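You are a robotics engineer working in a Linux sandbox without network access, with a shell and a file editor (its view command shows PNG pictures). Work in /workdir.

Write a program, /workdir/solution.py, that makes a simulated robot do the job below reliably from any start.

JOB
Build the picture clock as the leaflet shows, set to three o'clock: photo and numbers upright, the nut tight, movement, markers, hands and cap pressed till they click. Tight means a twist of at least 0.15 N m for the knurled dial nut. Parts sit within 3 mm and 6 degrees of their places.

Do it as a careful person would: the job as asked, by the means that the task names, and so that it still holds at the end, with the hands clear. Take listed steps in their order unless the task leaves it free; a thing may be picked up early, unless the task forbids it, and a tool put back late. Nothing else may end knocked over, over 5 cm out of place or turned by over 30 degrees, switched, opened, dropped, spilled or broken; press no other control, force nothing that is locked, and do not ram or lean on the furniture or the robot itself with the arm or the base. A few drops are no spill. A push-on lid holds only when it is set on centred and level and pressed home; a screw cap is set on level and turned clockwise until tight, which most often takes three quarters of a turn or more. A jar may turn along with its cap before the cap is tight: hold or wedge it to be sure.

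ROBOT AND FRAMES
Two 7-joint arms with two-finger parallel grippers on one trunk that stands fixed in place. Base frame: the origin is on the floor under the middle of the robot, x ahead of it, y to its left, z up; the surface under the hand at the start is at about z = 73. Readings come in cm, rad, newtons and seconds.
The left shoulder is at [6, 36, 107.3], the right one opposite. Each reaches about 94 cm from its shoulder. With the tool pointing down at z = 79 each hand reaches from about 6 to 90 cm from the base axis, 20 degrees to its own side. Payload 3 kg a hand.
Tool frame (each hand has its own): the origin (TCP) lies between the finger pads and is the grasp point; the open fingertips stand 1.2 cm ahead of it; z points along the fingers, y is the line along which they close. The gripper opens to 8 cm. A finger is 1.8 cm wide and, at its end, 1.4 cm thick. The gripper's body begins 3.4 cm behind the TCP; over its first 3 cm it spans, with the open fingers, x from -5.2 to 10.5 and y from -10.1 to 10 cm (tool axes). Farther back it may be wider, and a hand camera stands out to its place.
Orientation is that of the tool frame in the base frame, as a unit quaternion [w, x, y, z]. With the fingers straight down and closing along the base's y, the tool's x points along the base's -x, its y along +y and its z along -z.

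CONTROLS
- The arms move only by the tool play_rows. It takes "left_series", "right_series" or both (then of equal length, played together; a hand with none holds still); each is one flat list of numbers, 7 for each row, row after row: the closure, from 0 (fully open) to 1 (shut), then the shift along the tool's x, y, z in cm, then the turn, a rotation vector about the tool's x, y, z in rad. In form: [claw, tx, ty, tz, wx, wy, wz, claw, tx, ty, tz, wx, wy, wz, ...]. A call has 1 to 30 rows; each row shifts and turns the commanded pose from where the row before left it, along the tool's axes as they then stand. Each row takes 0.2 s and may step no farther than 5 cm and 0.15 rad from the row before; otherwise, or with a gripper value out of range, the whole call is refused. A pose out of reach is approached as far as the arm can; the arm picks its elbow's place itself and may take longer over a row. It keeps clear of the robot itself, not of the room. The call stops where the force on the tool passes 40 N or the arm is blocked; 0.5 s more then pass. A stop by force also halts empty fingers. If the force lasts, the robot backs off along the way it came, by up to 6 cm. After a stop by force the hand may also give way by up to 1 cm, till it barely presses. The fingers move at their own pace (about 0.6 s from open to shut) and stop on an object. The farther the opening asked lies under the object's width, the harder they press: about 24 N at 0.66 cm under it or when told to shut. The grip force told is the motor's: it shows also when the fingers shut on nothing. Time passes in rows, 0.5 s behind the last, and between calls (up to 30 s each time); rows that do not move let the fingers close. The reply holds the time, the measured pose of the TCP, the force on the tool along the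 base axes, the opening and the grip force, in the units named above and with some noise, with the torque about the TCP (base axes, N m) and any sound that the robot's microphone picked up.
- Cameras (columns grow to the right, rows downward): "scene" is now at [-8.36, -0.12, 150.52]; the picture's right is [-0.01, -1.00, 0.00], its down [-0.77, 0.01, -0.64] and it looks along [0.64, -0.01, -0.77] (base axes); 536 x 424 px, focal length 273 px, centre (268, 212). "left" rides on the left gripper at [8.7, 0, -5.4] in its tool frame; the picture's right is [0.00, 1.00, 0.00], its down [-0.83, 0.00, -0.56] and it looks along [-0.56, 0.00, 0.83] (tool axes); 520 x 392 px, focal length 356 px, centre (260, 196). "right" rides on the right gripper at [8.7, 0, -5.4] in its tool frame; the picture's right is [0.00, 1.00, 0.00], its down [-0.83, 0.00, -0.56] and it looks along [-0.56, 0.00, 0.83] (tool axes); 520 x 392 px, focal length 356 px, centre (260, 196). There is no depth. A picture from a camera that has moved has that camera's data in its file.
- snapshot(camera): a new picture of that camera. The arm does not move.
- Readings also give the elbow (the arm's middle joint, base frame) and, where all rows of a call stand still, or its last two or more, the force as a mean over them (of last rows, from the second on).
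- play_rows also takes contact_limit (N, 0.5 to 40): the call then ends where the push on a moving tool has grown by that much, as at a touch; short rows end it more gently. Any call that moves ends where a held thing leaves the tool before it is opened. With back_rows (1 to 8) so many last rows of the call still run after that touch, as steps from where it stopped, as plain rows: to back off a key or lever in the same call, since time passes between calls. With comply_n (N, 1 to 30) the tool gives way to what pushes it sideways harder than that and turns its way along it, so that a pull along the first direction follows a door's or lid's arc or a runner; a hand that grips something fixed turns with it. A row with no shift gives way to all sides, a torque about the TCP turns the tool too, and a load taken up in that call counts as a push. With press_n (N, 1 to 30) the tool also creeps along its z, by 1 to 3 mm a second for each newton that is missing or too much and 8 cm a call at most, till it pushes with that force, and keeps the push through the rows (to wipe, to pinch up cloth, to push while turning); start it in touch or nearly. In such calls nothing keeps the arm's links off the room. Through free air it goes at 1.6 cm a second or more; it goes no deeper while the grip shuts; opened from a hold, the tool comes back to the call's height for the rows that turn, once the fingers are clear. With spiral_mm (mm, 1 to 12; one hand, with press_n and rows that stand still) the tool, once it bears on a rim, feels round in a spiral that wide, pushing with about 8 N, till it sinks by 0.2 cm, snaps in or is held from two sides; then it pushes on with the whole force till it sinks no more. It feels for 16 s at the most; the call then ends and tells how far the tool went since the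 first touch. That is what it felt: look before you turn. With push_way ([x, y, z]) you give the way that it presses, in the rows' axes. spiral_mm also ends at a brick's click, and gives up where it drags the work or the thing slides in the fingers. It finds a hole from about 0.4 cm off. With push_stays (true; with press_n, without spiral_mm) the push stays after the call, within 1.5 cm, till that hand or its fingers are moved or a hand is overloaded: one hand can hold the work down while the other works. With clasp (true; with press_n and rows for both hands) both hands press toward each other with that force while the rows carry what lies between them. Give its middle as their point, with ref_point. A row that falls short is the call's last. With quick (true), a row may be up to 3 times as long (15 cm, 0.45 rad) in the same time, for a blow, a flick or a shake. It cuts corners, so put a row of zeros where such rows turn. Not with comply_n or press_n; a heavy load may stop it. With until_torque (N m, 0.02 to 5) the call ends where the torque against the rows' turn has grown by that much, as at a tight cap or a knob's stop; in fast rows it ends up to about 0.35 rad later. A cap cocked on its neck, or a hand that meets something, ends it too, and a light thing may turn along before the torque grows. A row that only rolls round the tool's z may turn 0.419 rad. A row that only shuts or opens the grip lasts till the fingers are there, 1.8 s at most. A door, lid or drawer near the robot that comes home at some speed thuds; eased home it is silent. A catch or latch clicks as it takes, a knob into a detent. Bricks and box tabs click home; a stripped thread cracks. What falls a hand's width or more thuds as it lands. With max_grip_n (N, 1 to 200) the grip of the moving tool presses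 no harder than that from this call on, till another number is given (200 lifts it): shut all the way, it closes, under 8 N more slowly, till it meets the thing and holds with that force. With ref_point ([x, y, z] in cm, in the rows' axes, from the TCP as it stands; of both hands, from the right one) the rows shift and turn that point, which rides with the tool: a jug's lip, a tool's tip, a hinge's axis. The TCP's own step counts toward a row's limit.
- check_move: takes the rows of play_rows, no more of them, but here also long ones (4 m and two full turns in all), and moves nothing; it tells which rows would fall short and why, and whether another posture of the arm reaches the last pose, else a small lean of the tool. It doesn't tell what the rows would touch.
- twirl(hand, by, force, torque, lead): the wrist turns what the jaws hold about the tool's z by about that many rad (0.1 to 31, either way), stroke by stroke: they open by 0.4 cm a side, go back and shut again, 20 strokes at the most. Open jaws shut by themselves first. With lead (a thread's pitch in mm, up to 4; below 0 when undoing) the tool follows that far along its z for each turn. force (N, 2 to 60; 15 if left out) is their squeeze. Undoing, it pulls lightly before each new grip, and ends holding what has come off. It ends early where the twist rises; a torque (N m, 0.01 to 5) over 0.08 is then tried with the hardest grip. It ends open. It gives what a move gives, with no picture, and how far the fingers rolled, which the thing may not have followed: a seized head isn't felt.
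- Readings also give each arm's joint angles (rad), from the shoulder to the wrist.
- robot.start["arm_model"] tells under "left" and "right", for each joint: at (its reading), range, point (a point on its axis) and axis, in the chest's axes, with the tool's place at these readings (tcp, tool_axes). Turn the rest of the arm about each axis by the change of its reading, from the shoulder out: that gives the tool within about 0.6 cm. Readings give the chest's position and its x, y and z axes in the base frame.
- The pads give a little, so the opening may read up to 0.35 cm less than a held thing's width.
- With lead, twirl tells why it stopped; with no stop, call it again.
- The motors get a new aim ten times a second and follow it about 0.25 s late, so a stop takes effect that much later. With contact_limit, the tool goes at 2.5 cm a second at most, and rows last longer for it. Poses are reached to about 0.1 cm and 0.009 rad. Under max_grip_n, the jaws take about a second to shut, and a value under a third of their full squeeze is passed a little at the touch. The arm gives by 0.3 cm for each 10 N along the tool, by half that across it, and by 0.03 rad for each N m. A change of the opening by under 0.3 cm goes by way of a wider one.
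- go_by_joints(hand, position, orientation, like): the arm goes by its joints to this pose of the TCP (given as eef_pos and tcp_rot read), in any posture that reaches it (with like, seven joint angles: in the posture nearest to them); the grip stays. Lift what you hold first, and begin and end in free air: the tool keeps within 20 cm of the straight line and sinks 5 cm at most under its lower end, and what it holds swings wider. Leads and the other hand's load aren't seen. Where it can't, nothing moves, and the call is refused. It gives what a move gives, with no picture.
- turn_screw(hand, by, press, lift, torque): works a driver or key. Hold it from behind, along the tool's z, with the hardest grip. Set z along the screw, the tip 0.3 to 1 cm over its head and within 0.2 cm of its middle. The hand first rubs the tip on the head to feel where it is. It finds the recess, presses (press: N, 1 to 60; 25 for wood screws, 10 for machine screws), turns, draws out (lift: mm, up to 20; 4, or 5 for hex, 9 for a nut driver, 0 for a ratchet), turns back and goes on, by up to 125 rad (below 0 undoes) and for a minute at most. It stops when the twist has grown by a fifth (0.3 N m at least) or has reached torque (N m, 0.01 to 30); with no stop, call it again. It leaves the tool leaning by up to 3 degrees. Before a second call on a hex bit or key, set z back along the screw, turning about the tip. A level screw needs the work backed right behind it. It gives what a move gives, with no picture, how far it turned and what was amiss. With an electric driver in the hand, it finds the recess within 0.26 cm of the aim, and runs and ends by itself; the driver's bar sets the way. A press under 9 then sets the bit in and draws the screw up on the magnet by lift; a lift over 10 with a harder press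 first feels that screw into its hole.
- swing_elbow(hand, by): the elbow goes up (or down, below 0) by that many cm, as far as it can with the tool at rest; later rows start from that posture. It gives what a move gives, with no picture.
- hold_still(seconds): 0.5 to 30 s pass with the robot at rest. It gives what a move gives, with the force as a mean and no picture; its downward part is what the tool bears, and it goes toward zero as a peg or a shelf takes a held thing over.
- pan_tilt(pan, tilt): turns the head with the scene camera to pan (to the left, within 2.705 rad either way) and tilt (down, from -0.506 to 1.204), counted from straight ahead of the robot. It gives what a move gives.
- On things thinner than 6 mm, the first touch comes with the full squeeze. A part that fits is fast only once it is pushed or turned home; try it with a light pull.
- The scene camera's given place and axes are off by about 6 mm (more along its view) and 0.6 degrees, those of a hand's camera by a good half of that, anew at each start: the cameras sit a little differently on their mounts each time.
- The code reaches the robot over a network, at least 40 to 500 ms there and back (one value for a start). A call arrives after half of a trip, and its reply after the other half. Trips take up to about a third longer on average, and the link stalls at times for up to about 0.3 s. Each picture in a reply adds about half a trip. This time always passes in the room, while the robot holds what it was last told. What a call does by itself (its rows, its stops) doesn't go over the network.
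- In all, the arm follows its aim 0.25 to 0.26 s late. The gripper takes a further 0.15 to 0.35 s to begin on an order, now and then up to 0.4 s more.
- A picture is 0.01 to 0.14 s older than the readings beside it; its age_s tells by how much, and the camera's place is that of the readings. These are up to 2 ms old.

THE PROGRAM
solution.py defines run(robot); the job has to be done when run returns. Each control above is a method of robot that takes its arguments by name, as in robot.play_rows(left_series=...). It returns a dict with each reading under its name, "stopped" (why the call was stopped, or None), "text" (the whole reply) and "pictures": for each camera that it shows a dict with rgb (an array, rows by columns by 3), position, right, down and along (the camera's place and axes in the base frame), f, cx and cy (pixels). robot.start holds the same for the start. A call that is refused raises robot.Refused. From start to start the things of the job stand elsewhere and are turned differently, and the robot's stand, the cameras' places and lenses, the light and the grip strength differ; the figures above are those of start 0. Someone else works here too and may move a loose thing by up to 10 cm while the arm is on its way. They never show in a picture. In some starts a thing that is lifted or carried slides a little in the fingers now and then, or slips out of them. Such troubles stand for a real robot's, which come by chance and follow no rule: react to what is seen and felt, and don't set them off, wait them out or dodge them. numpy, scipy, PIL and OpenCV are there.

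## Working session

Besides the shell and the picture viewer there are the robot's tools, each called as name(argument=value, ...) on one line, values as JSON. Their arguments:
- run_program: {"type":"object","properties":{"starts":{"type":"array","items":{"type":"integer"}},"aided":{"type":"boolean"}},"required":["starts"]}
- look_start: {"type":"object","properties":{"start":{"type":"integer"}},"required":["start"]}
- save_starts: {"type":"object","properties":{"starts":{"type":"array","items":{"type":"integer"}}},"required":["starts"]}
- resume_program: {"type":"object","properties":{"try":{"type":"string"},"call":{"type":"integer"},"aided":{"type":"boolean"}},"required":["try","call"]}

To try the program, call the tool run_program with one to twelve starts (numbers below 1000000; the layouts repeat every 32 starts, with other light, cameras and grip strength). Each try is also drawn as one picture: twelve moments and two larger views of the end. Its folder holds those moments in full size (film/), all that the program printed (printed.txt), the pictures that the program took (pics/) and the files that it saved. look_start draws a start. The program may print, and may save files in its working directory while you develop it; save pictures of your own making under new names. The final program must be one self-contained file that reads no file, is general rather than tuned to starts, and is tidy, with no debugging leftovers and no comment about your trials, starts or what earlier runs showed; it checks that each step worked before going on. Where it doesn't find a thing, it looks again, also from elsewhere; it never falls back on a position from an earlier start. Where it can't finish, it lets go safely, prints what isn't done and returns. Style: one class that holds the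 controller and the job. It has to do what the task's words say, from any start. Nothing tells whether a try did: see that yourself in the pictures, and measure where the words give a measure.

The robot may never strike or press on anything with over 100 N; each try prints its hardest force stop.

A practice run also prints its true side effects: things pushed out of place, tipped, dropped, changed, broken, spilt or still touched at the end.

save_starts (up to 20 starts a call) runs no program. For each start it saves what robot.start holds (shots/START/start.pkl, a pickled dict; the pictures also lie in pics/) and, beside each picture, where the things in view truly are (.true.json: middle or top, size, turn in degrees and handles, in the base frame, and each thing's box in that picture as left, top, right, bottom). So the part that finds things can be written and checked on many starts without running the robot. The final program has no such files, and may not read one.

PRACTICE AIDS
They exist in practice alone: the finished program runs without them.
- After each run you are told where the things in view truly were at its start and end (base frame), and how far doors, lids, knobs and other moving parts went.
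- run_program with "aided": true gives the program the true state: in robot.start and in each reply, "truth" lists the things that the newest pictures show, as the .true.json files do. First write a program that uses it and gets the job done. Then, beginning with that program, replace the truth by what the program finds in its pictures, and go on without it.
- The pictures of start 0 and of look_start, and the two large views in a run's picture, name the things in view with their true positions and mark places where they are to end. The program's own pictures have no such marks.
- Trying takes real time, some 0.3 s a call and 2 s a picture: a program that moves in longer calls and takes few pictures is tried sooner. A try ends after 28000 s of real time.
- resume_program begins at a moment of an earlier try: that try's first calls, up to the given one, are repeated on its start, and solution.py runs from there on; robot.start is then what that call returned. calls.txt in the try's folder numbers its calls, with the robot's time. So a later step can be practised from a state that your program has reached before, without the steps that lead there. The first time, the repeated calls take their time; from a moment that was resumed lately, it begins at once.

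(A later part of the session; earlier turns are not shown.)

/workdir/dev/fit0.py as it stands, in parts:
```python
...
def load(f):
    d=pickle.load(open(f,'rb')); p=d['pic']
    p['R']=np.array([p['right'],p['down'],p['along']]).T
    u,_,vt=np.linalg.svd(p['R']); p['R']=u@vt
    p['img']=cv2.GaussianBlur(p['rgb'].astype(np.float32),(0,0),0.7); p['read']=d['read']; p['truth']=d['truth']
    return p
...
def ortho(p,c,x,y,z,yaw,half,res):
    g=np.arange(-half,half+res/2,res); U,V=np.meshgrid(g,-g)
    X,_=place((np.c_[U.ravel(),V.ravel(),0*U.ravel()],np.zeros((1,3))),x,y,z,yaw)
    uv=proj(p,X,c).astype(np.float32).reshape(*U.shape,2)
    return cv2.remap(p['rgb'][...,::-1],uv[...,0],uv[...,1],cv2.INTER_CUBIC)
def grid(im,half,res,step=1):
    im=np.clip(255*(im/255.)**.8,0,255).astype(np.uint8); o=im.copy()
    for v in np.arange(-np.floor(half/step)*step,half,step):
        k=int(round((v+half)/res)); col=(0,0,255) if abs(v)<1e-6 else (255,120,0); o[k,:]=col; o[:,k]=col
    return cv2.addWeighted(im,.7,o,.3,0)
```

run_program(starts=[0,1,10,11,17,22], aided=true)

```text
start 0: the program ran to its end; ended at 19 s after 30 calls; force stops 0; side effects: none; picture: runs/009_start0/film.png
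truly, at the start (base frame, cm): square clock case middle [65.3, -3.7, 74.8], turned 97.0 degrees; lake photo dial middle [79.2, -43.1, 73.7], turned 27.0 degrees; clock movement middle [73.4, -24.0, 76.1], turned 45.0 degrees; knurled dial nut middle [52.1, -32.9, 73.4], turned 45.0 degrees; number twelve tile middle [76.4, 20.7, 73.8], turned 66.0 degrees; number three tile middle [47.8, 17.7, 73.8], turned 157.0 degrees; number six tile middle [49.8, 8.1, 73.8], turned -4.0 degrees; number nine tile middle [71.4, 23.8, 73.8], turned -58.0 degrees; round hour stud middle [75.3, 11.2, 73.8], turned -85.0 degrees; round hour stud middle [80.1, 33.6, 73.8], turned -132.0 degrees; round hour stud middle [82.3, 23.0, 73.8], turned -112.0 degrees; round hour stud middle [71.6, 10.5, 73.8], turned 77.0 degrees; short hour hand middle [63.6, -27.4, 73.4], turned -112.0 degrees; long minute hand middle [40.6, -29.5, 73.4], turned 135.0 degrees; domed center cap middle [58.4, -35.9, 73.6], turned 178.0 degrees; short candle middle [61.0, 39.5, 77.4], turned -90.0 degrees
truly, at the end (base frame, cm): square clock case middle [65.3, -3.7, 74.8], turned 97.0 degrees; lake photo dial middle [79.2, -43.1, 73.7], turned 27.0 degrees; clock movement middle [73.4, -24.0, 76.1], turned 45.0 degrees; knurled dial nut middle [52.1, -32.9, 73.4], turned 45.0 degrees; number twelve tile middle [76.4, 20.7, 73.8], turned 66.0 degrees; number three tile middle [47.8, 17.7, 73.8], turned 157.0 degrees; number six tile middle [49.8, 8.1, 73.8], turned -4.0 degrees; number nine tile middle [71.4, 23.8, 73.8], turned -58.0 degrees; round hour stud middle [75.3, 11.2, 73.8], turned -85.0 degrees; round hour stud middle [80.1, 33.6, 73.8], turned -132.0 degrees; round hour stud middle [82.3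, 23.0, 73.8], turned -112.0 degrees; round hour stud middle [71.6, 10.5, 73.8], turned 77.0 degrees; short hour hand middle [63.6, -27.4, 73.4], turned -112.0 degrees; long minute hand middle [40.6, -29.5, 73.4], turned 135.0 degrees; domed center cap middle [58.4, -35.9, 73.6], turned 178.0 degrees; marker rack middle [61.0, 22.5, 73.8], turned -90.0 degrees
2.9 [(array([ 0.22,  0.08, -0.14]), [12.76, 31.37, 138.91]), (array([-0.13,  0.02,  0.07]), [3.62, -36.61, 139.94])]
4.2 [(array([0.18, 0.01, 0.12]), [9.13, 33.32, 139.71]), (array([ 0.02,  0.05, -0.02]), [5.65, -35.46, 139.97])]
6.4 [(array([ 0.04, -0.02,  0.03]), [6.08, 34.96, 139.79]), (array([ 0.07,  0.  , -0.09]), [8.87, -33.65, 139.67])]
7.9 [(array([-0.2 ,  0.06, -0.14]), [4.98, 36.11, 139.91]), (array([-0.02, -0.04,  0.01]), [11.99, -31.45, 138.84])]
9.2 [(array([-0.09,  0.04, -0.05]), [5.1, 36.79, 139.94]), (array([ 0.01, -0.05, -0.09]), [16.46, -28.44, 137.22])]
11.3 [(array([-0.01, -0.04,  0.22]), [8.34, 36.93, 139.83]), (array([ 0.15,  0.  , -0.06]), [17.81, -28.23, 136.54])]
13.2 [(array([0.12, 0.13, 0.29]), [8.41, 35.96, 139.96]), (array([-0.11,  0.03, -0.04]), [14.33, -31.0, 138.76])]
15.4 [(array([0.05, 0.17, 0.1 ]), [9.12, 34.5, 139.77]), (array([-0.04, -0.07, -0.07]), [11.24, -33.56, 139.22])]
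17.0 [(array([ 0.05,  0.06, -0.09]), [11.39, 32.96, 139.32]), (array([ 0.01,  0.02, -0.09]), [8.84, -35.19, 139.93])]
18.5 [(array([-0.09,  0.15,  0.05]), [14.63, 31.35, 138.69]), (array([-0.09, -0.  ,  0.04]), [7.27, -36.8, 139.92])]

start 1: the program ran to its end; ended at 21 s after 30 calls; force stops 0; side effects: none; picture: runs/009_start1/film.png
truly, at the start (base frame, cm): square clock case middle [70.7, -13.1, 74.8], turned -91.0 degrees; lake photo dial middle [69.0, -31.5, 73.7], turned -92.0 degrees; clock movement middle [61.6, -44.7, 76.1], turned -75.0 degrees; knurled dial nut middle [79.7, -33.6, 73.4], turned 18.0 degrees; number twelve tile middle [46.9, 16.6, 73.8], turned -57.0 degrees; number three tile middle [54.7, 7.7, 73.8], turned -166.0 degrees; number six tile middle [51.4, -22.1, 73.8], turned -21.0 degrees; number nine tile middle [52.9, -12.5, 73.8], turned 106.0 degrees; round hour stud middle [64.9, 0.9, 73.8], turned 0.0 degrees; round hour stud middle [48.6, -16.1, 73.8], turned 114.0 degrees; round hour stud middle [71.1, 28.2, 73.8], turned -78.0 degrees; round hour stud middle [79.0, 25.2, 73.8], turned 4.0 degrees; round hour stud middle [71.5, 26.6, 73.8], turned 146.0 degrees; round hour stud middle [61.2, 27.2, 73.8], turned 54.0 degrees; short hour hand middle [73.1, -55.9, 73.4], turned 8.0 degrees; long minute hand middle [76.0, -44.0, 73.4], turned -49.0 degrees
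truly, at the end (base frame, cm): square clock case middle [70.7, -13.1, 74.8], turned -91.0 degrees; lake photo dial middle [69.0, -31.5, 73.7], turned -92.0 degrees; clock movement middle [61.6, -44.7, 76.1], turned -75.0 degrees; knurled dial nut middle [79.7, -33.6, 73.4], turned 18.0 degrees; number twelve tile middle [46.9, 16.6, 73.8], turned -57.0 degrees; number three tile middle [54.7, 7.7, 73.8], turned -166.0 degrees; number six tile middle [51.4, -22.1, 73.8], turned -21.0 degrees; number nine tile middle [52.9, -12.5, 73.8], turned 106.0 degrees; round hour stud middle [64.9, 0.9, 73.8], turned 0.0 degrees; round hour stud middle [71.1, 28.2, 73.8], turned -78.0 degrees; round hour stud middle [79.0, 25.2, 73.8], turned 4.0 degrees; round hour stud middle [71.5, 26.6, 73.8], turned 146.0 degrees; round hour stud middle [61.2, 27.2, 73.8], turned 54.0 degrees; short hour hand middle [73.1, -55.9, 73.4], turned 8.0 degrees; long minute hand middle [76.0, -44.0, 73.4], turned -49.0 degrees; domed center cap middle [88.6, -48.4, 73.6], turned -141.0 degrees
1.7 [(array([-0.  , -0.15,  0.08]), [12.29, 31.01, 139.06]), (array([ 0.02, -0.06, -0.01]), [3.73, -35.3, 139.57])]
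3.7 [(array([ 0.  , -0.06, -0.11]), [9.36, 34.1, 139.77]), (array([-0.03,  0.  , -0.13]), [5.67, -34.63, 140.08])]
5.7 [(array([-0.  , -0.04,  0.01]), [6.73, 35.88, 140.1]), (array([-0.13,  0.02, -0.06]), [8.47, -33.35, 139.77])]
8.0 [(array([ 0.06, -0.09, -0.01]), [5.34, 36.47, 139.51]), (array([ 0.08,  0.05, -0.16]), [12.4, -31.39, 138.89])]
9.8 [(array([ 0.08, -0.03,  0.02]), [5.55, 37.27, 139.88]), (array([ 0.08,  0.18, -0.1 ]), [16.81, -28.6, 137.17])]
12.1 [(array([-0.07,  0.39, -0.01]), [8.54, 37.36, 139.74]), (array([0.1 , 0.02, 0.14]), [18.25, -28.45, 136.72])]
14.0 [(array([-0.11,  0.31, -0.14]), [8.06, 36.47, 139.72]), (array([ 0.01,  0.12, -0.13]), [14.58, -31.33, 138.46])]
16.0 [(array([-0.08,  0.09, -0.23]), [9.34, 34.62, 139.49]), (array([-0.1 ,  0.12,  0.09]), [11.41, -33.33, 139.66])]
18.0 [(array([-0.1 , -0.05, -0.06]), [11.4, 33.38, 139.49]), (array([-0.12,  0.18, -0.05]), [8.84, -34.35, 139.8])]
20.0 [(array([-0.02, -0.08, -0.14]), [14.52, 31.07, 138.6]), (array([ 0.05,  0.21, -0.17]), [7.52, -35.85, 140.12])]

start 10: the program ran to its end; ended at 21 s after 30 calls; force stops 0; side effects: none; picture: runs/009_start10/film.png
truly, at the start (base frame, cm): square clock case middle [64.3, 7.0, 74.8], turned -90.0 degrees; lake photo dial middle [67.9, -14.1, 73.7], turned 162.0 degrees; clock movement middle [48.3, -20.9, 76.1], turned -30.0 degrees; number twelve tile middle [84.6, 31.5, 73.8], turned -20.0 degrees; number three tile middle [60.7, 20.1, 73.9], turned 163.0 degrees; number six tile middle [44.5, 5.3, 73.8], turned 39.0 degrees; number nine tile middle [74.6, 45.5, 73.8], turned 179.0 degrees; round hour stud middle [82.6, 36.6, 73.8], turned 15.0 degrees; round hour stud middle [72.3, 23.6, 73.8], turned 53.0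 degrees; round hour stud middle [44.6, 11.5, 73.8], turned -155.0 degrees; round hour stud middle [54.2, 18.4, 73.8], turned 143.0 degrees; round hour stud middle [75.8, 31.7, 73.8], turned 31.0 degrees; round hour stud middle [45.1, 26.4, 73.8], turned 177.0 degrees; round hour stud middle [48.0, 16.7, 73.8], turned 84.0 degrees; short hour hand middle [72.5, -33.1, 73.4], turned 56.0 degrees; long minute hand middle [61.5, -28.2, 73.4], turned 68.0 degrees
truly, at the end (base frame, cm): square clock case middle [64.3, 7.0, 74.8], turned -90.0 degrees; lake photo dial middle [67.9, -14.1, 73.7], turned 162.0 degrees; clock movement middle [48.3, -20.9, 76.1], turned -30.0 degrees; number twelve tile middle [84.6, 31.5, 73.8], turned -20.0 degrees; number three tile middle [60.7, 20.1, 73.9], turned 163.0 degrees; number six tile middle [44.5, 5.3, 73.8], turned 39.0 degrees; round hour stud middle [82.6, 36.6, 73.8], turned 15.0 degrees; round hour stud middle [72.3, 23.6, 73.8], turned 53.0 degrees; round hour stud middle [75.8, 31.7, 73.8], turned 31.0 degrees; short hour hand middle [72.5, -33.1, 73.4], turned 56.0 degrees; long minute hand middle [61.5, -28.2, 73.4], turned 68.0 degrees; domed center cap middle [54.8, -10.0, 73.6], turned -45.0 degrees; marker rack middle [61.0, 32.5, 73.8], turned -90.0 degrees; picture clock leaflet middle [90.0, -1.2, 86.3], turned -91.0 degrees
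2.3 [(array([ 0.11, -0.05,  0.  ]), [12.59, 31.19, 139.09]), (array([ 0.01,  0.03, -0.09]), [3.67, -36.18, 139.83])]
4.0 [(array([ 0.12, -0.16,  0.01]), [9.17, 33.15, 139.78]), (array([ 0.1 , -0.03,  0.  ]), [5.51, -35.01, 140.11])]
5.8 [(array([ 0.03, -0.09,  0.03]), [6.33, 34.98, 139.7]), (array([-0.25, -0.04,  0.03]), [8.2, -33.68, 139.82])]
7.6 [(array([0.13, 0.08, 0.08]), [5.26, 36.17, 139.72]), (array([-0.08, -0.05, -0.02]), [12.49, -31.27, 139.12])]
9.1 [(array([-0.1 , -0.02,  0.17]), [4.95, 36.83, 139.63]), (array([-0.16,  0.09, -0.14]), [16.45, -28.25, 137.24])]
11.7 [(array([-0.02,  0.09,  0.13]), [8.0, 37.02, 139.85]), (array([-0.01,  0.18, -0.15]), [17.87, -28.21, 136.58])]
14.0 [(array([-0.06, -0.05, -0.02]), [8.09, 35.97, 139.8]), (array([-0.09,  0.28,  0.01]), [14.58, -30.96, 138.45])]
16.5 [(array([-0.07,  0.07,  0.1 ]), [9.08, 34.67, 139.83]), (array([-0.09,  0.27,  0.14]), [11.49, -33.31, 139.48])]
18.4 [(array([-0.02,  0.01,  0.03]), [11.23, 33.06, 139.83]), (array([-0.27,  0.26,  0.08]), [8.55, -35.05, 139.7])]
20.9 [(array([-0.08, -0.05, -0.04]), [14.65, 31.38, 138.54]), (array([-0.07, -0.22,  0.11]), [7.33, -36.41, 139.87])]

start 11: the program ran to its end; ended at 33 s after 30 calls; force stops 0; side effects: none; picture: runs/009_start11/film.png
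truly, at the start (base frame, cm): square clock case middle [68.9, -31.2, 74.8], turned -180.0 degrees; lake photo dial middle [51.1, -63.8, 73.7], turned -126.0 degrees; clock movement middle [73.8, -58.1, 76.1], turned 22.0 degrees; knurled dial nut middle [58.1, -49.5, 73.4], turned 173.0 degrees; number twelve tile middle [52.6, 12.4, 73.8], turned 52.0 degrees; number three tile middle [84.3, -2.0, 73.8], turned 10.0 degrees; number six tile middle [77.7, 8.8, 73.8], turned -104.0 degrees; number nine tile middle [45.9, -12.5, 73.8], turned 5.0 degrees; round hour stud middle [70.3, -13.9, 73.8], turned 65.0 degrees; round hour stud middle [48.4, 8.3, 73.8], turned 5.0 degrees; round hour stud middle [53.9, -38.3, 73.8], turned -23.0 degrees; round hour stud middle [80.0, 15.6, 73.8], turned 98.0 degrees; round hour stud middle [59.6, -14.7, 73.8], turned 91.0 degrees; round hour stud middle [45.3, -4.8, 73.8], turned -179.0 degrees; round hour stud middle [67.9, -11.7, 73.8], turned -77.0 degrees; round hour stud middle [50.2, -16.1, 73.8], turned -9.0 degrees
truly, at the end (base frame, cm): square clock case middle [68.9, -31.2, 74.8], turned -180.0 degrees; lake photo dial middle [51.1, -63.8, 73.7], turned -126.0 degrees; clock movement middle [73.8, -58.1, 76.1], turned 22.0 degrees; knurled dial nut middle [58.1, -49.5, 73.4], turned 173.0 degrees; number twelve tile middle [52.6, 12.4, 73.8], turned 52.0 degrees; number three tile middle [84.3, -2.0, 73.8], turned 10.0 degrees; number six tile middle [77.7, 8.8, 73.8], turned -104.0 degrees; number nine tile middle [45.9, -12.5, 73.8], turned 5.0 degrees; round hour stud middle [70.3, -13.9, 73.8], turned 65.0 degrees; round hour stud middle [53.9, -38.3, 73.8], turned -23.0 degrees; round hour stud middle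 [80.0, 15.6, 73.8], turned 98.0 degrees; round hour stud middle [59.6, -14.7, 73.8], turned 91.0 degrees; round hour stud middle [67.9, -11.7, 73.8], turned -77.0 degrees; domed center cap middle [84.2, -54.4, 73.6], turned -85.0 degrees; short candle middle [66.0, 19.5, 77.4], turned -90.0 degrees; marker rack middle [66.0, 2.5, 73.8], turned -90.0 degrees
1.6 [(array([-0.  , -0.04,  0.01]), [12.53, 31.27, 138.94]), (array([-0.02, -0.06,  0.04]), [3.75, -35.77, 140.04])]
4.5 [(array([-0.06,  0.14, -0.2 ]), [9.42, 34.1, 139.7]), (array([ 0.11,  0.19, -0.16]), [5.35, -34.69, 139.84])]
7.7 [(array([-0.01,  0.09, -0.09]), [6.75, 35.81, 139.97]), (array([-0.08,  0.17, -0.08]), [8.42, -33.45, 139.58])]
10.8 [(array([-0.16,  0.12,  0.07]), [5.12, 37.74, 139.7]), (array([0.02, 0.23, 0.06]), [12.3, -31.41, 138.96])]
14.3 [(array([-0.01,  0.07,  0.25]), [5.14, 38.67, 140.08]), (array([ 0.06, -0.05, -0.02]), [16.44, -28.54, 137.77])]
18.1 [(array([-0.07, -0.11,  0.24]), [8.14, 37.99, 139.78]), (array([-0.11,  0.08, -0.04]), [18.14, -28.52, 136.5])]
21.6 [(array([-0.12,  0.02,  0.11]), [7.77, 36.73, 139.58]), (array([-0.01, -0.15, -0.22]), [14.36, -31.21, 138.38])]
25.2 [(array([-0.15,  0.15,  0.06]), [9.25, 35.72, 140.07]), (array([ 0.07, -0.18, -0.16]), [11.38, -33.55, 139.26])]
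28.2 [(array([-0.03,  0.08,  0.04]), [11.67, 33.7, 139.53]), (array([-0.04, -0.15, -0.15]), [8.69, -34.87, 139.77])]
31.8 [(array([-0.1 ,  0.06,  0.  ]), [14.19, 31.16, 138.5]), (array([0.08, 0.24, 0.07]), [7.58, -35.77, 139.99])]

start 17: the program ran to its end; ended at 21 s after 30 calls; force stops 0; side effects: none; picture: runs/009_start17/film.png
truly, at the start (base frame, cm): square clock case middle [65.0, -2.2, 74.8], turned -90.0 degrees; lake photo dial middle [36.6, -10.9, 73.7], turned -100.0 degrees; clock movement middle [35.2, -31.3, 76.1], turned 73.0 degrees; knurled dial nut middle [63.3, -17.1, 73.4], turned 72.0 degrees; number twelve tile middle [47.6, 1.6, 73.8], turned 72.0 degrees; number three tile middle [68.3, 10.3, 73.9], turned 81.0 degrees; number six tile middle [41.4, 0.9, 73.8], turned -162.0 degrees; number nine tile middle [49.9, 28.7, 73.8], turned 98.0 degrees; round hour stud middle [73.4, 19.4, 73.8], turned -56.0 degrees; round hour stud middle [65.1, 36.6, 73.8], turned 159.0 degrees; round hour stud middle [73.5, 26.8, 73.8], turned 56.0 degrees; round hour stud middle [80.8, 28.5, 73.8], turned -34.0 degrees; round hour stud middle [74.4, 15.7, 73.8], turned -139.0 degrees; short hour hand middle [91.7, -27.7, 73.4], turned -89.0 degrees; long minute hand middle [58.2, -23.7, 73.4], turned 69.0 degrees; domed center cap middle [65.8, -24.2, 73.6], turned 10.0 degrees
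truly, at the end (base frame, cm): square clock case middle [65.0, -2.2, 74.8], turned -90.0 degrees; lake photo dial middle [36.6, -10.9, 73.7], turned -100.0 degrees; clock movement middle [35.2, -31.3, 76.1], turned 73.0 degrees; knurled dial nut middle [63.3, -17.1, 73.4], turned 72.0 degrees; number twelve tile middle [47.6, 1.6, 73.8], turned 72.0 degrees; number three tile middle [68.3, 10.3, 73.9], turned 81.0 degrees; number six tile middle [41.4, 0.9, 73.8], turned -162.0 degrees; number nine tile middle [49.9, 28.7, 73.8], turned 98.0 degrees; round hour stud middle [73.4, 19.4, 73.8], turned -56.0 degrees; round hour stud middle [73.5, 26.8, 73.8], turned 56.0 degrees; round hour stud middle [80.8, 28.5, 73.8], turned -34.0 degrees; round hour stud middle [74.4, 15.7, 73.8], turned -139.0 degrees; short hour hand middle [91.7, -27.7, 73.4], turned -89.0 degrees; long minute hand middle [58.2, -23.7, 73.4], turned 69.0 degrees; domed center cap middle [65.8, -24.2, 73.6], turned 10.0 degrees; marker rack middle [61.0, 22.5, 73.8], turned -90.0 degrees
2.9 [(array([0.21, 0.18, 0.12]), [12.37, 31.3, 139.14]), (array([ 0.06, -0.11,  0.02]), [3.96, -36.6, 139.5])]
5.2 [(array([0.05, 0.02, 0.07]), [8.69, 33.28, 139.55]), (array([ 0.11, -0.22, -0.13]), [5.51, -35.78, 139.91])]
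6.7 [(array([ 0.22, -0.02, -0.04]), [6.66, 34.57, 139.73]), (array([-0.13, -0.06, -0.07]), [8.73, -33.41, 139.85])]
9.0 [(array([-0.05, -0.13, -0.22]), [5.14, 35.59, 140.23]), (array([-0.05, -0.16,  0.07]), [12.2, -31.38, 138.97])]
11.1 [(array([-0.08, -0.13, -0.09]), [5.28, 36.26, 139.98]), (array([ 0.16, -0.11,  0.19]), [16.13, -28.38, 137.49])]
12.9 [(array([-0.11, -0.08, -0.3 ]), [8.42, 36.73, 139.87]), (array([ 0.16, -0.13,  0.16]), [17.93, -28.1, 136.69])]
15.0 [(array([-0.2 ,  0.16, -0.03]), [7.83, 35.57, 139.86]), (array([ 0.25, -0.04,  0.12]), [14.67, -31.01, 138.32])]
17.3 [(array([-0.11, -0.05, -0.1 ]), [9.02, 34.4, 140.06]), (array([ 0.05, -0.08, -0.1 ]), [11.53, -33.46, 139.28])]
18.9 [(array([-0.09, -0.15, -0.1 ]), [11.21, 33.22, 139.43]), (array([0.07, 0.13, 0.  ]), [8.9, -34.78, 139.93])]
20.4 [(array([-0.05, -0.06, -0.07]), [14.41, 31.46, 138.45]), (array([-0.02, -0.14, -0.04]), [7.39, -36.38, 140.02])]

start 22: the program ran to its end; ended at 27 s after 30 calls; force stops 0; side effects: none; picture: runs/009_start22/film.png
truly, at the start (base frame, cm): square clock case middle [63.9, -3.4, 74.8], turned -87.0 degrees; lake photo dial middle [60.6, -26.5, 73.7], turned -81.0 degrees; clock movement middle [73.5, -24.0, 76.1], turned 120.0 degrees; knurled dial nut middle [56.3, -37.5, 73.4], turned 136.0 degrees; number twelve tile middle [71.3, 10.9, 73.8], turned -65.0 degrees; number three tile middle [48.4, 10.7, 73.9], turned 160.0 degrees; number six tile middle [75.4, 38.5, 73.8], turned 107.0 degrees; number nine tile middle [71.5, 25.2, 73.8], turned 121.0 degrees; round hour stud middle [57.6, 29.8, 74.7], turned 149.0 degrees; round hour stud middle [70.0, 13.4, 73.8], turned 31.0 degrees; round hour stud middle [46.3,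 33.4, 73.8], turned -73.0 degrees; round hour stud middle [73.7, 20.7, 73.8], turned -81.0 degrees; round hour stud middle [47.0, 1.9, 73.8], turned -84.0 degrees; short hour hand middle [93.1, -33.3, 73.4], turned -130.0 degrees; long minute hand middle [65.6, -41.9, 73.4], turned 38.0 degrees; marker rack middle [58.0, 21.7, 73.8], turned -87.0 degrees
truly, at the end (base frame, cm): square clock case middle [63.9, -3.4, 74.8], turned -87.0 degrees; lake photo dial middle [60.6, -26.5, 73.7], turned -81.0 degrees; clock movement middle [73.5, -24.0, 76.1], turned 120.0 degrees; knurled dial nut middle [56.3, -37.5, 73.4], turned 136.0 degrees; number twelve tile middle [71.3, 10.9, 73.8], turned -65.0 degrees; number three tile middle [48.4, 10.7, 73.9], turned 160.0 degrees; number six tile middle [75.4, 38.5, 73.8], turned 107.0 degrees; number nine tile middle [71.5, 25.2, 73.8], turned 121.0 degrees; round hour stud middle [70.0, 13.4, 73.8], turned 31.0 degrees; round hour stud middle [73.7, 20.7, 73.8], turned -81.0 degrees; short hour hand middle [93.1, -33.3, 73.4], turned -130.0 degrees; long minute hand middle [65.6, -41.9, 73.4], turned 38.0 degrees; marker rack middle [58.0, 21.7, 73.8], turned -87.0 degrees; picture clock leaflet middle [90.9, -1.5, 86.3], turned -94.0 degrees; short candle middle [61.0, 39.5, 77.4], turned -90.0 degrees; candle cup middle [52.0, 39.5, 74.7], turned -90.0 degrees
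1.9 [(array([-0.09, -0.01, -0.02]), [12.29, 31.2, 138.86]), (array([-0.06, -0.1 ,  0.18]), [3.36, -36.94, 139.91])]
4.5 [(array([-0.12, -0.01,  0.05]), [8.4, 33.2, 139.52]), (array([-0.08, -0.08, -0.02]), [5.59, -35.82, 139.76])]
7.0 [(array([-0.11, -0.01, -0.04]), [5.83, 34.86, 140.07]), (array([-0.04,  0.01, -0.04]), [8.6, -33.74, 139.76])]
9.6 [(array([-0.03,  0.03,  0.03]), [5.02, 35.66, 139.98]), (array([ 0.02,  0.06, -0.06]), [12.48, -31.33, 139.02])]
11.9 [(array([ 0.11, -0.02, -0.02]), [5.51, 36.92, 140.01]), (array([ 0.03, -0.06, -0.11]), [16.27, -28.4, 137.57])]
14.6 [(array([ 0.12,  0.03, -0.01]), [8.61, 36.87, 139.74]), (array([ 0.01,  0.04, -0.01]), [17.85, -28.01, 136.44])]
17.8 [(array([ 0.07,  0.07, -0.01]), [8.51, 35.83, 140.0]), (array([ 0.1 ,  0.13, -0.03]), [14.66, -31.12, 138.28])]
20.4 [(array([ 0.  ,  0.13, -0.06]), [9.04, 34.74, 140.07]), (array([ 0.08,  0.01, -0.02]), [11.19, -33.6, 139.36])]
23.6 [(array([ 0.03,  0.18, -0.07]), [11.64, 33.39, 139.34]), (array([-0.05, -0.03, -0.05]), [8.9, -35.28, 139.67])]
26.1 [(array([ 0.05,  0.12, -0.08]), [14.54, 31.37, 138.68]), (array([-0.08, -0.02,  0.04]), [7.34, -36.42, 139.76])]
```

```bash
cd /workdir; ls -d runs/*; ls -l --time-style=full-iso runs/*/survey.pkl
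```

```text
runs/002_start1
runs/004_start0
runs/005_start0
runs/006_start1
runs/007_start0
runs/008_start0
runs/009_start0
runs/009_start1
runs/009_start10
runs/009_start11
runs/009_start17
runs/009_start22
-rw-r--r-- 1 agent agent 12308120 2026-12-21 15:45:10.028240654 +0000 runs/009_start0/survey.pkl
-rw-r--r-- 1 agent agent 12307977 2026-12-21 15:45:11.720240712 +0000 runs/009_start1/survey.pkl
-rw-r--r-- 1 agent agent 12307239 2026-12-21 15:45:12.876240752 +0000 runs/009_start10/survey.pkl
-rw-r--r-- 1 agent agent 12307862 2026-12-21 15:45:18.824240957 +0000 runs/009_start11/survey.pkl
-rw-r--r-- 1 agent agent 12308129 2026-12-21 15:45:23.180241107 +0000 runs/009_start17/survey.pkl
-rw-r--r-- 1 agent agent 12308084 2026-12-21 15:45:29.044241309 +0000 runs/009_start22/survey.pkl
```

```bash
cd /workdir/dev; python3 - <<'E'
import pickle,cv2,numpy as np
S=pickle.load(open('../runs/009_start22/survey.pkl','rb'))
I=lambda k:S[k]['pic']['rgb'][::-1,::-1,::-1]
cv2.imwrite('../v/a.png',np.vstack([np.hstack([I(k) for k in r]) for r in [[13,10,18],[7,8,0]]]))
S=pickle.load(open('../runs/009_start11/survey.pkl','rb'))
f=[cv2.resize(S[k]['pic']['rgb'][280:,:180,::-1],None,fx=4.3,fy=4.3,interpolation=cv2.INTER_CUBIC) for k in (0,)]+[cv2.resize(S[k]['pic']['rgb'][280:,-180:,::-1],None,fx=4.3,fy=4.3,interpolation=cv2.INTER_CUBIC) for k in (13,)]
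cv2.imwrite('../v/b.png',np.hstack(f))
from scipy.spatial.transform import Rotation as Rot
for s in (0,1,10,11,17,22):
  S=pickle.load(open(f'../runs/009_start{s}/survey.pkl','rb'))
  for h in ('left','right'):
    A=[]
    for v in S:
        if v['hand']!=h: continue
        r=v['read']; p=v['pic']; q=r[h+'_tcp_rot']; R=Rot.from_quat(q[1:]+q[:1]).as_matrix()
        A.append(np.r_[R.T@(p['position']-r[h+'_eef_pos']),R.T@p['along'],R.T@p['right']])
    print(s,h,np.mean(A,0).round(4),np.std(A,0)[:4].round(3),p['f'],p['cx'],p['cy'],r[h+'_width'])
E
```

```text
0 left [ 8.6913e+00  3.1000e-03 -5.4163e+00 -5.6190e-01 -1.4000e-03  8.2720e-01
 -2.0000e-04  1.0000e+00  1.5000e-03] [0.033 0.048 0.02  0.001] 356.2 260.0 196.0 8.01
0 right [ 8.6325e+00 -1.9800e-02 -5.3372e+00 -5.6220e-01 -1.7000e-03  8.2700e-01
 -6.0000e-04  1.0000e+00  1.6000e-03] [0.024 0.02  0.023 0.001] 356.2 260.0 196.0 7.98
1 left [ 8.6062e+00 -2.2200e-02 -5.4012e+00 -5.6210e-01 -2.0000e-04  8.2700e-01
 -8.0000e-04  1.0000e+00 -4.0000e-04] [0.028 0.054 0.023 0.001] 356.2 260.0 196.0 8.01
1 right [ 8.6426e+00  2.3600e-02 -5.3351e+00 -5.6240e-01  2.0000e-04  8.2690e-01
 -5.0000e-04  1.0000e+00 -6.0000e-04] [0.027 0.032 0.019 0.001] 356.2 260.0 196.0 8.01
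10 left [ 8.6219e+00 -5.8100e-02 -5.3980e+00 -5.6200e-01  5.0000e-04  8.2710e-01
 -0.0000e+00  1.0000e+00 -7.0000e-04] [0.02  0.038 0.022 0.001] 356.2 260.0 196.0 8.03
10 right [ 8.6290e+00  4.2900e-02 -5.3511e+00 -5.6170e-01  7.0000e-04  8.2730e-01
  1.0000e-04  1.0000e+00 -7.0000e-04] [0.03  0.033 0.017 0.   ] 356.2 260.0 196.0 7.98
11 left [ 8.6413e+00 -3.0000e-02 -5.4212e+00 -5.6130e-01  1.7000e-03  8.2760e-01
  7.0000e-04  1.0000e+00 -1.5000e-03] [0.034 0.034 0.016 0.001] 356.2 260.0 196.0 8.01
11 right [ 8.6366e+00  4.2300e-02 -5.3393e+00 -5.6080e-01  1.6000e-03  8.2800e-01
  1.0000e-03  1.0000e+00 -1.3000e-03] [0.033 0.03  0.022 0.001] 356.2 260.0 196.0 8.02
17 left [ 8.7373e+00 -6.5100e-02 -5.4054e+00 -5.6200e-01  4.0000e-04  8.2710e-01
 -4.0000e-04  1.0000e+00 -8.0000e-04] [0.023 0.039 0.036 0.001] 356.2 260.0 196.0 7.98
17 right [ 8.6004e+00 -2.2600e-02 -5.3246e+00 -5.6210e-01  2.0000e-04  8.2710e-01
 -8.0000e-04  1.0000e+00 -8.0000e-04] [0.026 0.031 0.036 0.001] 356.2 260.0 196.0 8.02
22 left [ 8.6386e+00 -3.4400e-02 -5.4080e+00 -5.6310e-01  1.1000e-03  8.2640e-01
  3.0000e-04  1.0000e+00 -1.1000e-03] [0.022 0.035 0.019 0.001] 356.2 260.0 196.0 7.97
22 right [ 8.6301e+00  5.2200e-02 -5.3253e+00 -5.6290e-01  1.0000e-03  8.2650e-01
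  4.0000e-04  1.0000e+00 -9.0000e-04] [0.019 0.041 0.044 0.001] 356.2 260.0 196.0 8.01
```

View /workdir/v/a.png

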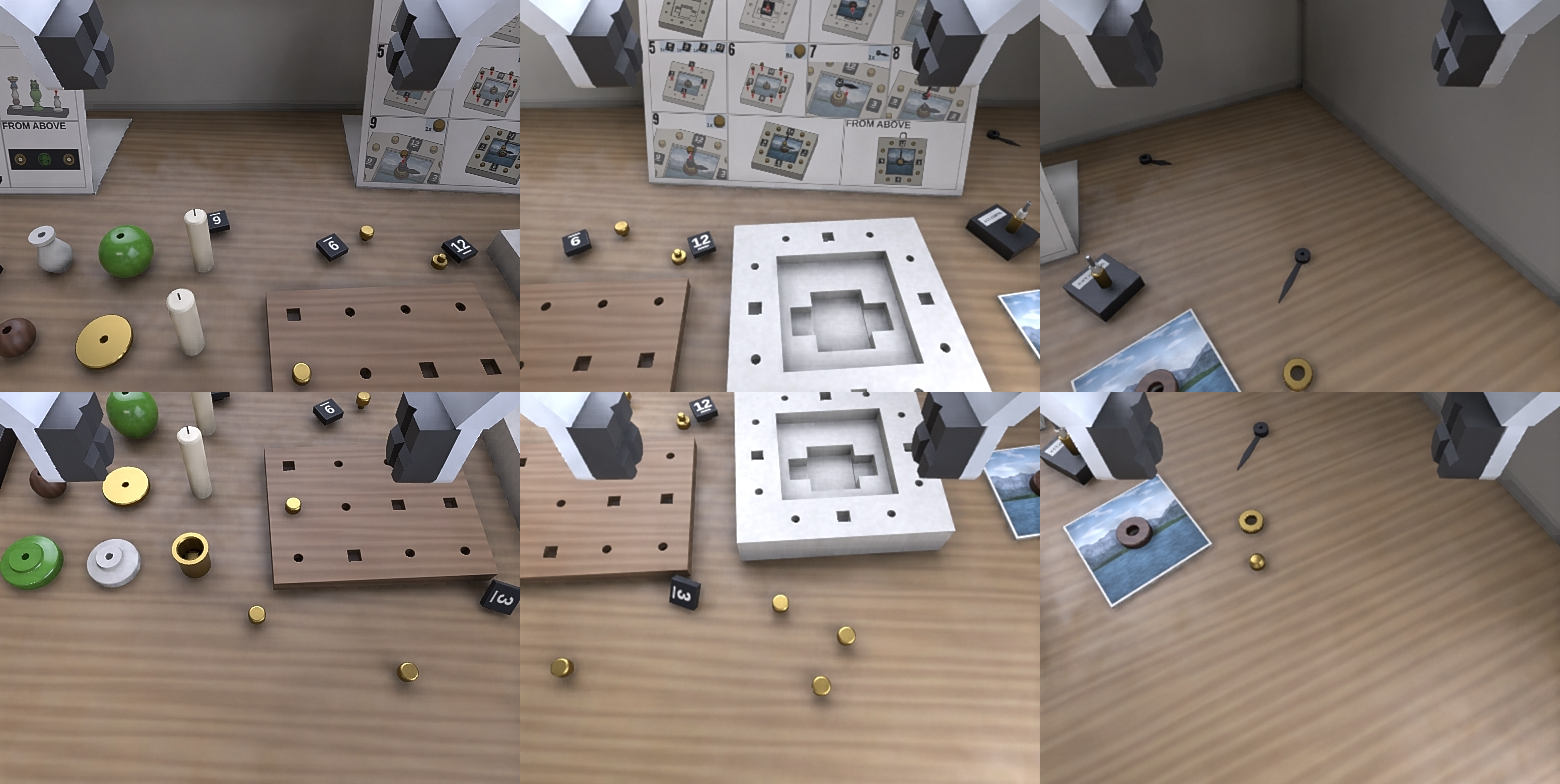

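View /workdir/v/b.png

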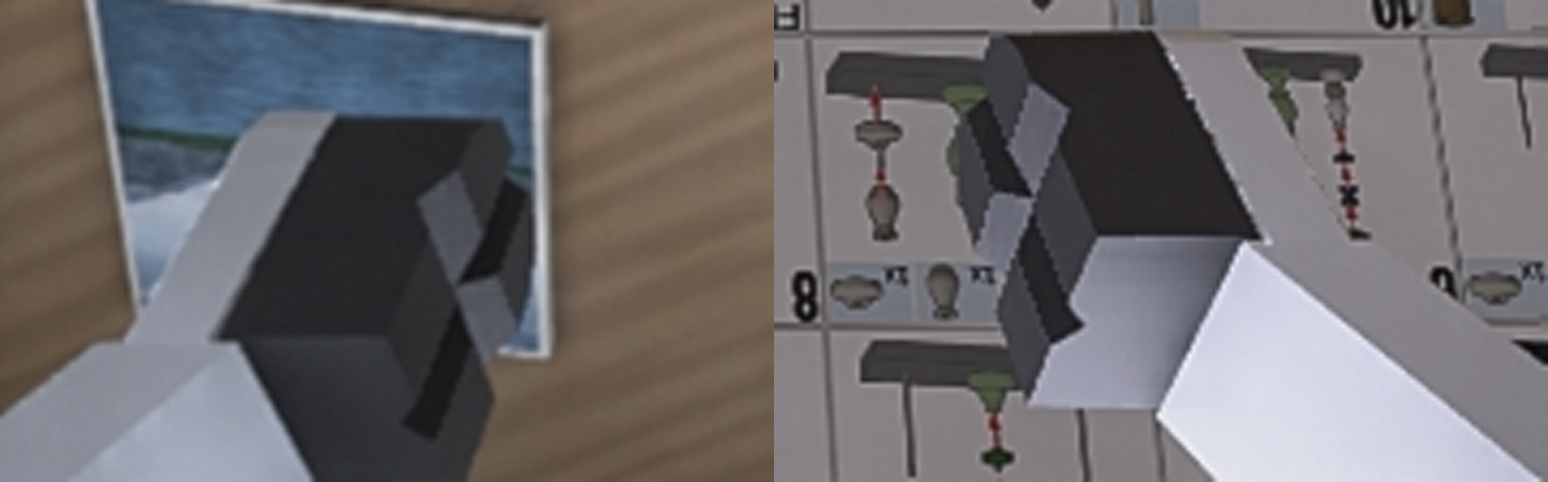

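```bash
cd /workdir/dev; grep -ho '{"name": "marker rack[^}]*}' ../shots/14/pics/*.true.json | head -1; python3 - <<'E'
from fit0 import *
c=np.load('cal0.npy'); c[2]+=0.04; D='../runs/005_start0/'
r=np.radians
o=[grid(ortho(load(D+'hour0.pkl'),c,64.219,-25.994,73.15,r(-112),4.5,.0225),4.5,.0225,.5),
grid(ortho(load(D+'min0.pkl'),c,42.542,-27.723,73.15,r(135),6.5,.0325),6.5,.0325,.5),
grid(ortho(load(D+'mov0.pkl'),c,72.92,-23.6,74.6,r(45),4,.02),4,.02,.5),
grid(ortho(load(D+'pho0.pkl'),c,79.222,-43.206,73.45,r(27),6,.03),6,.03,1)]
z=np.zeros(8)
o2=[grid(ortho(load(D+'rack0.pkl'),z,61,22.5,74.6,r(-90),12,.06),12,.06,1),grid(ortho(load(D+'tile0.pkl'),z,47.8,17.7,74.7,r(157),2,.01),2,.01,.5),
grid(ortho(load(D+'case1.pkl'),c,66.635-1.0*11*np.sin(1.6994),-3.575+11*np.cos(1.6994),73.3,1.6994,3,.015),3,.015,.5),grid(ortho(load(D+'mov1.pkl'),c,70.22,-31.9,74.6,r(45),4,.02),4,.02,.5)]
cv2.imwrite('../v/a.png',np.vstack([np.hstack([a[:400,:400] for a in o]),np.hstack([a[:400,:400] for a in o2])]))
E
```

```text
{"name": "marker rack", "centre": [61.0, 12.5, 73.8], "size": [21.2, 16.4, 1.6], "yaw": -90.0, "tilt": 0, "foot_top_z": [73.0, 74.6], "box": [110, 0, 352, 165]}
```

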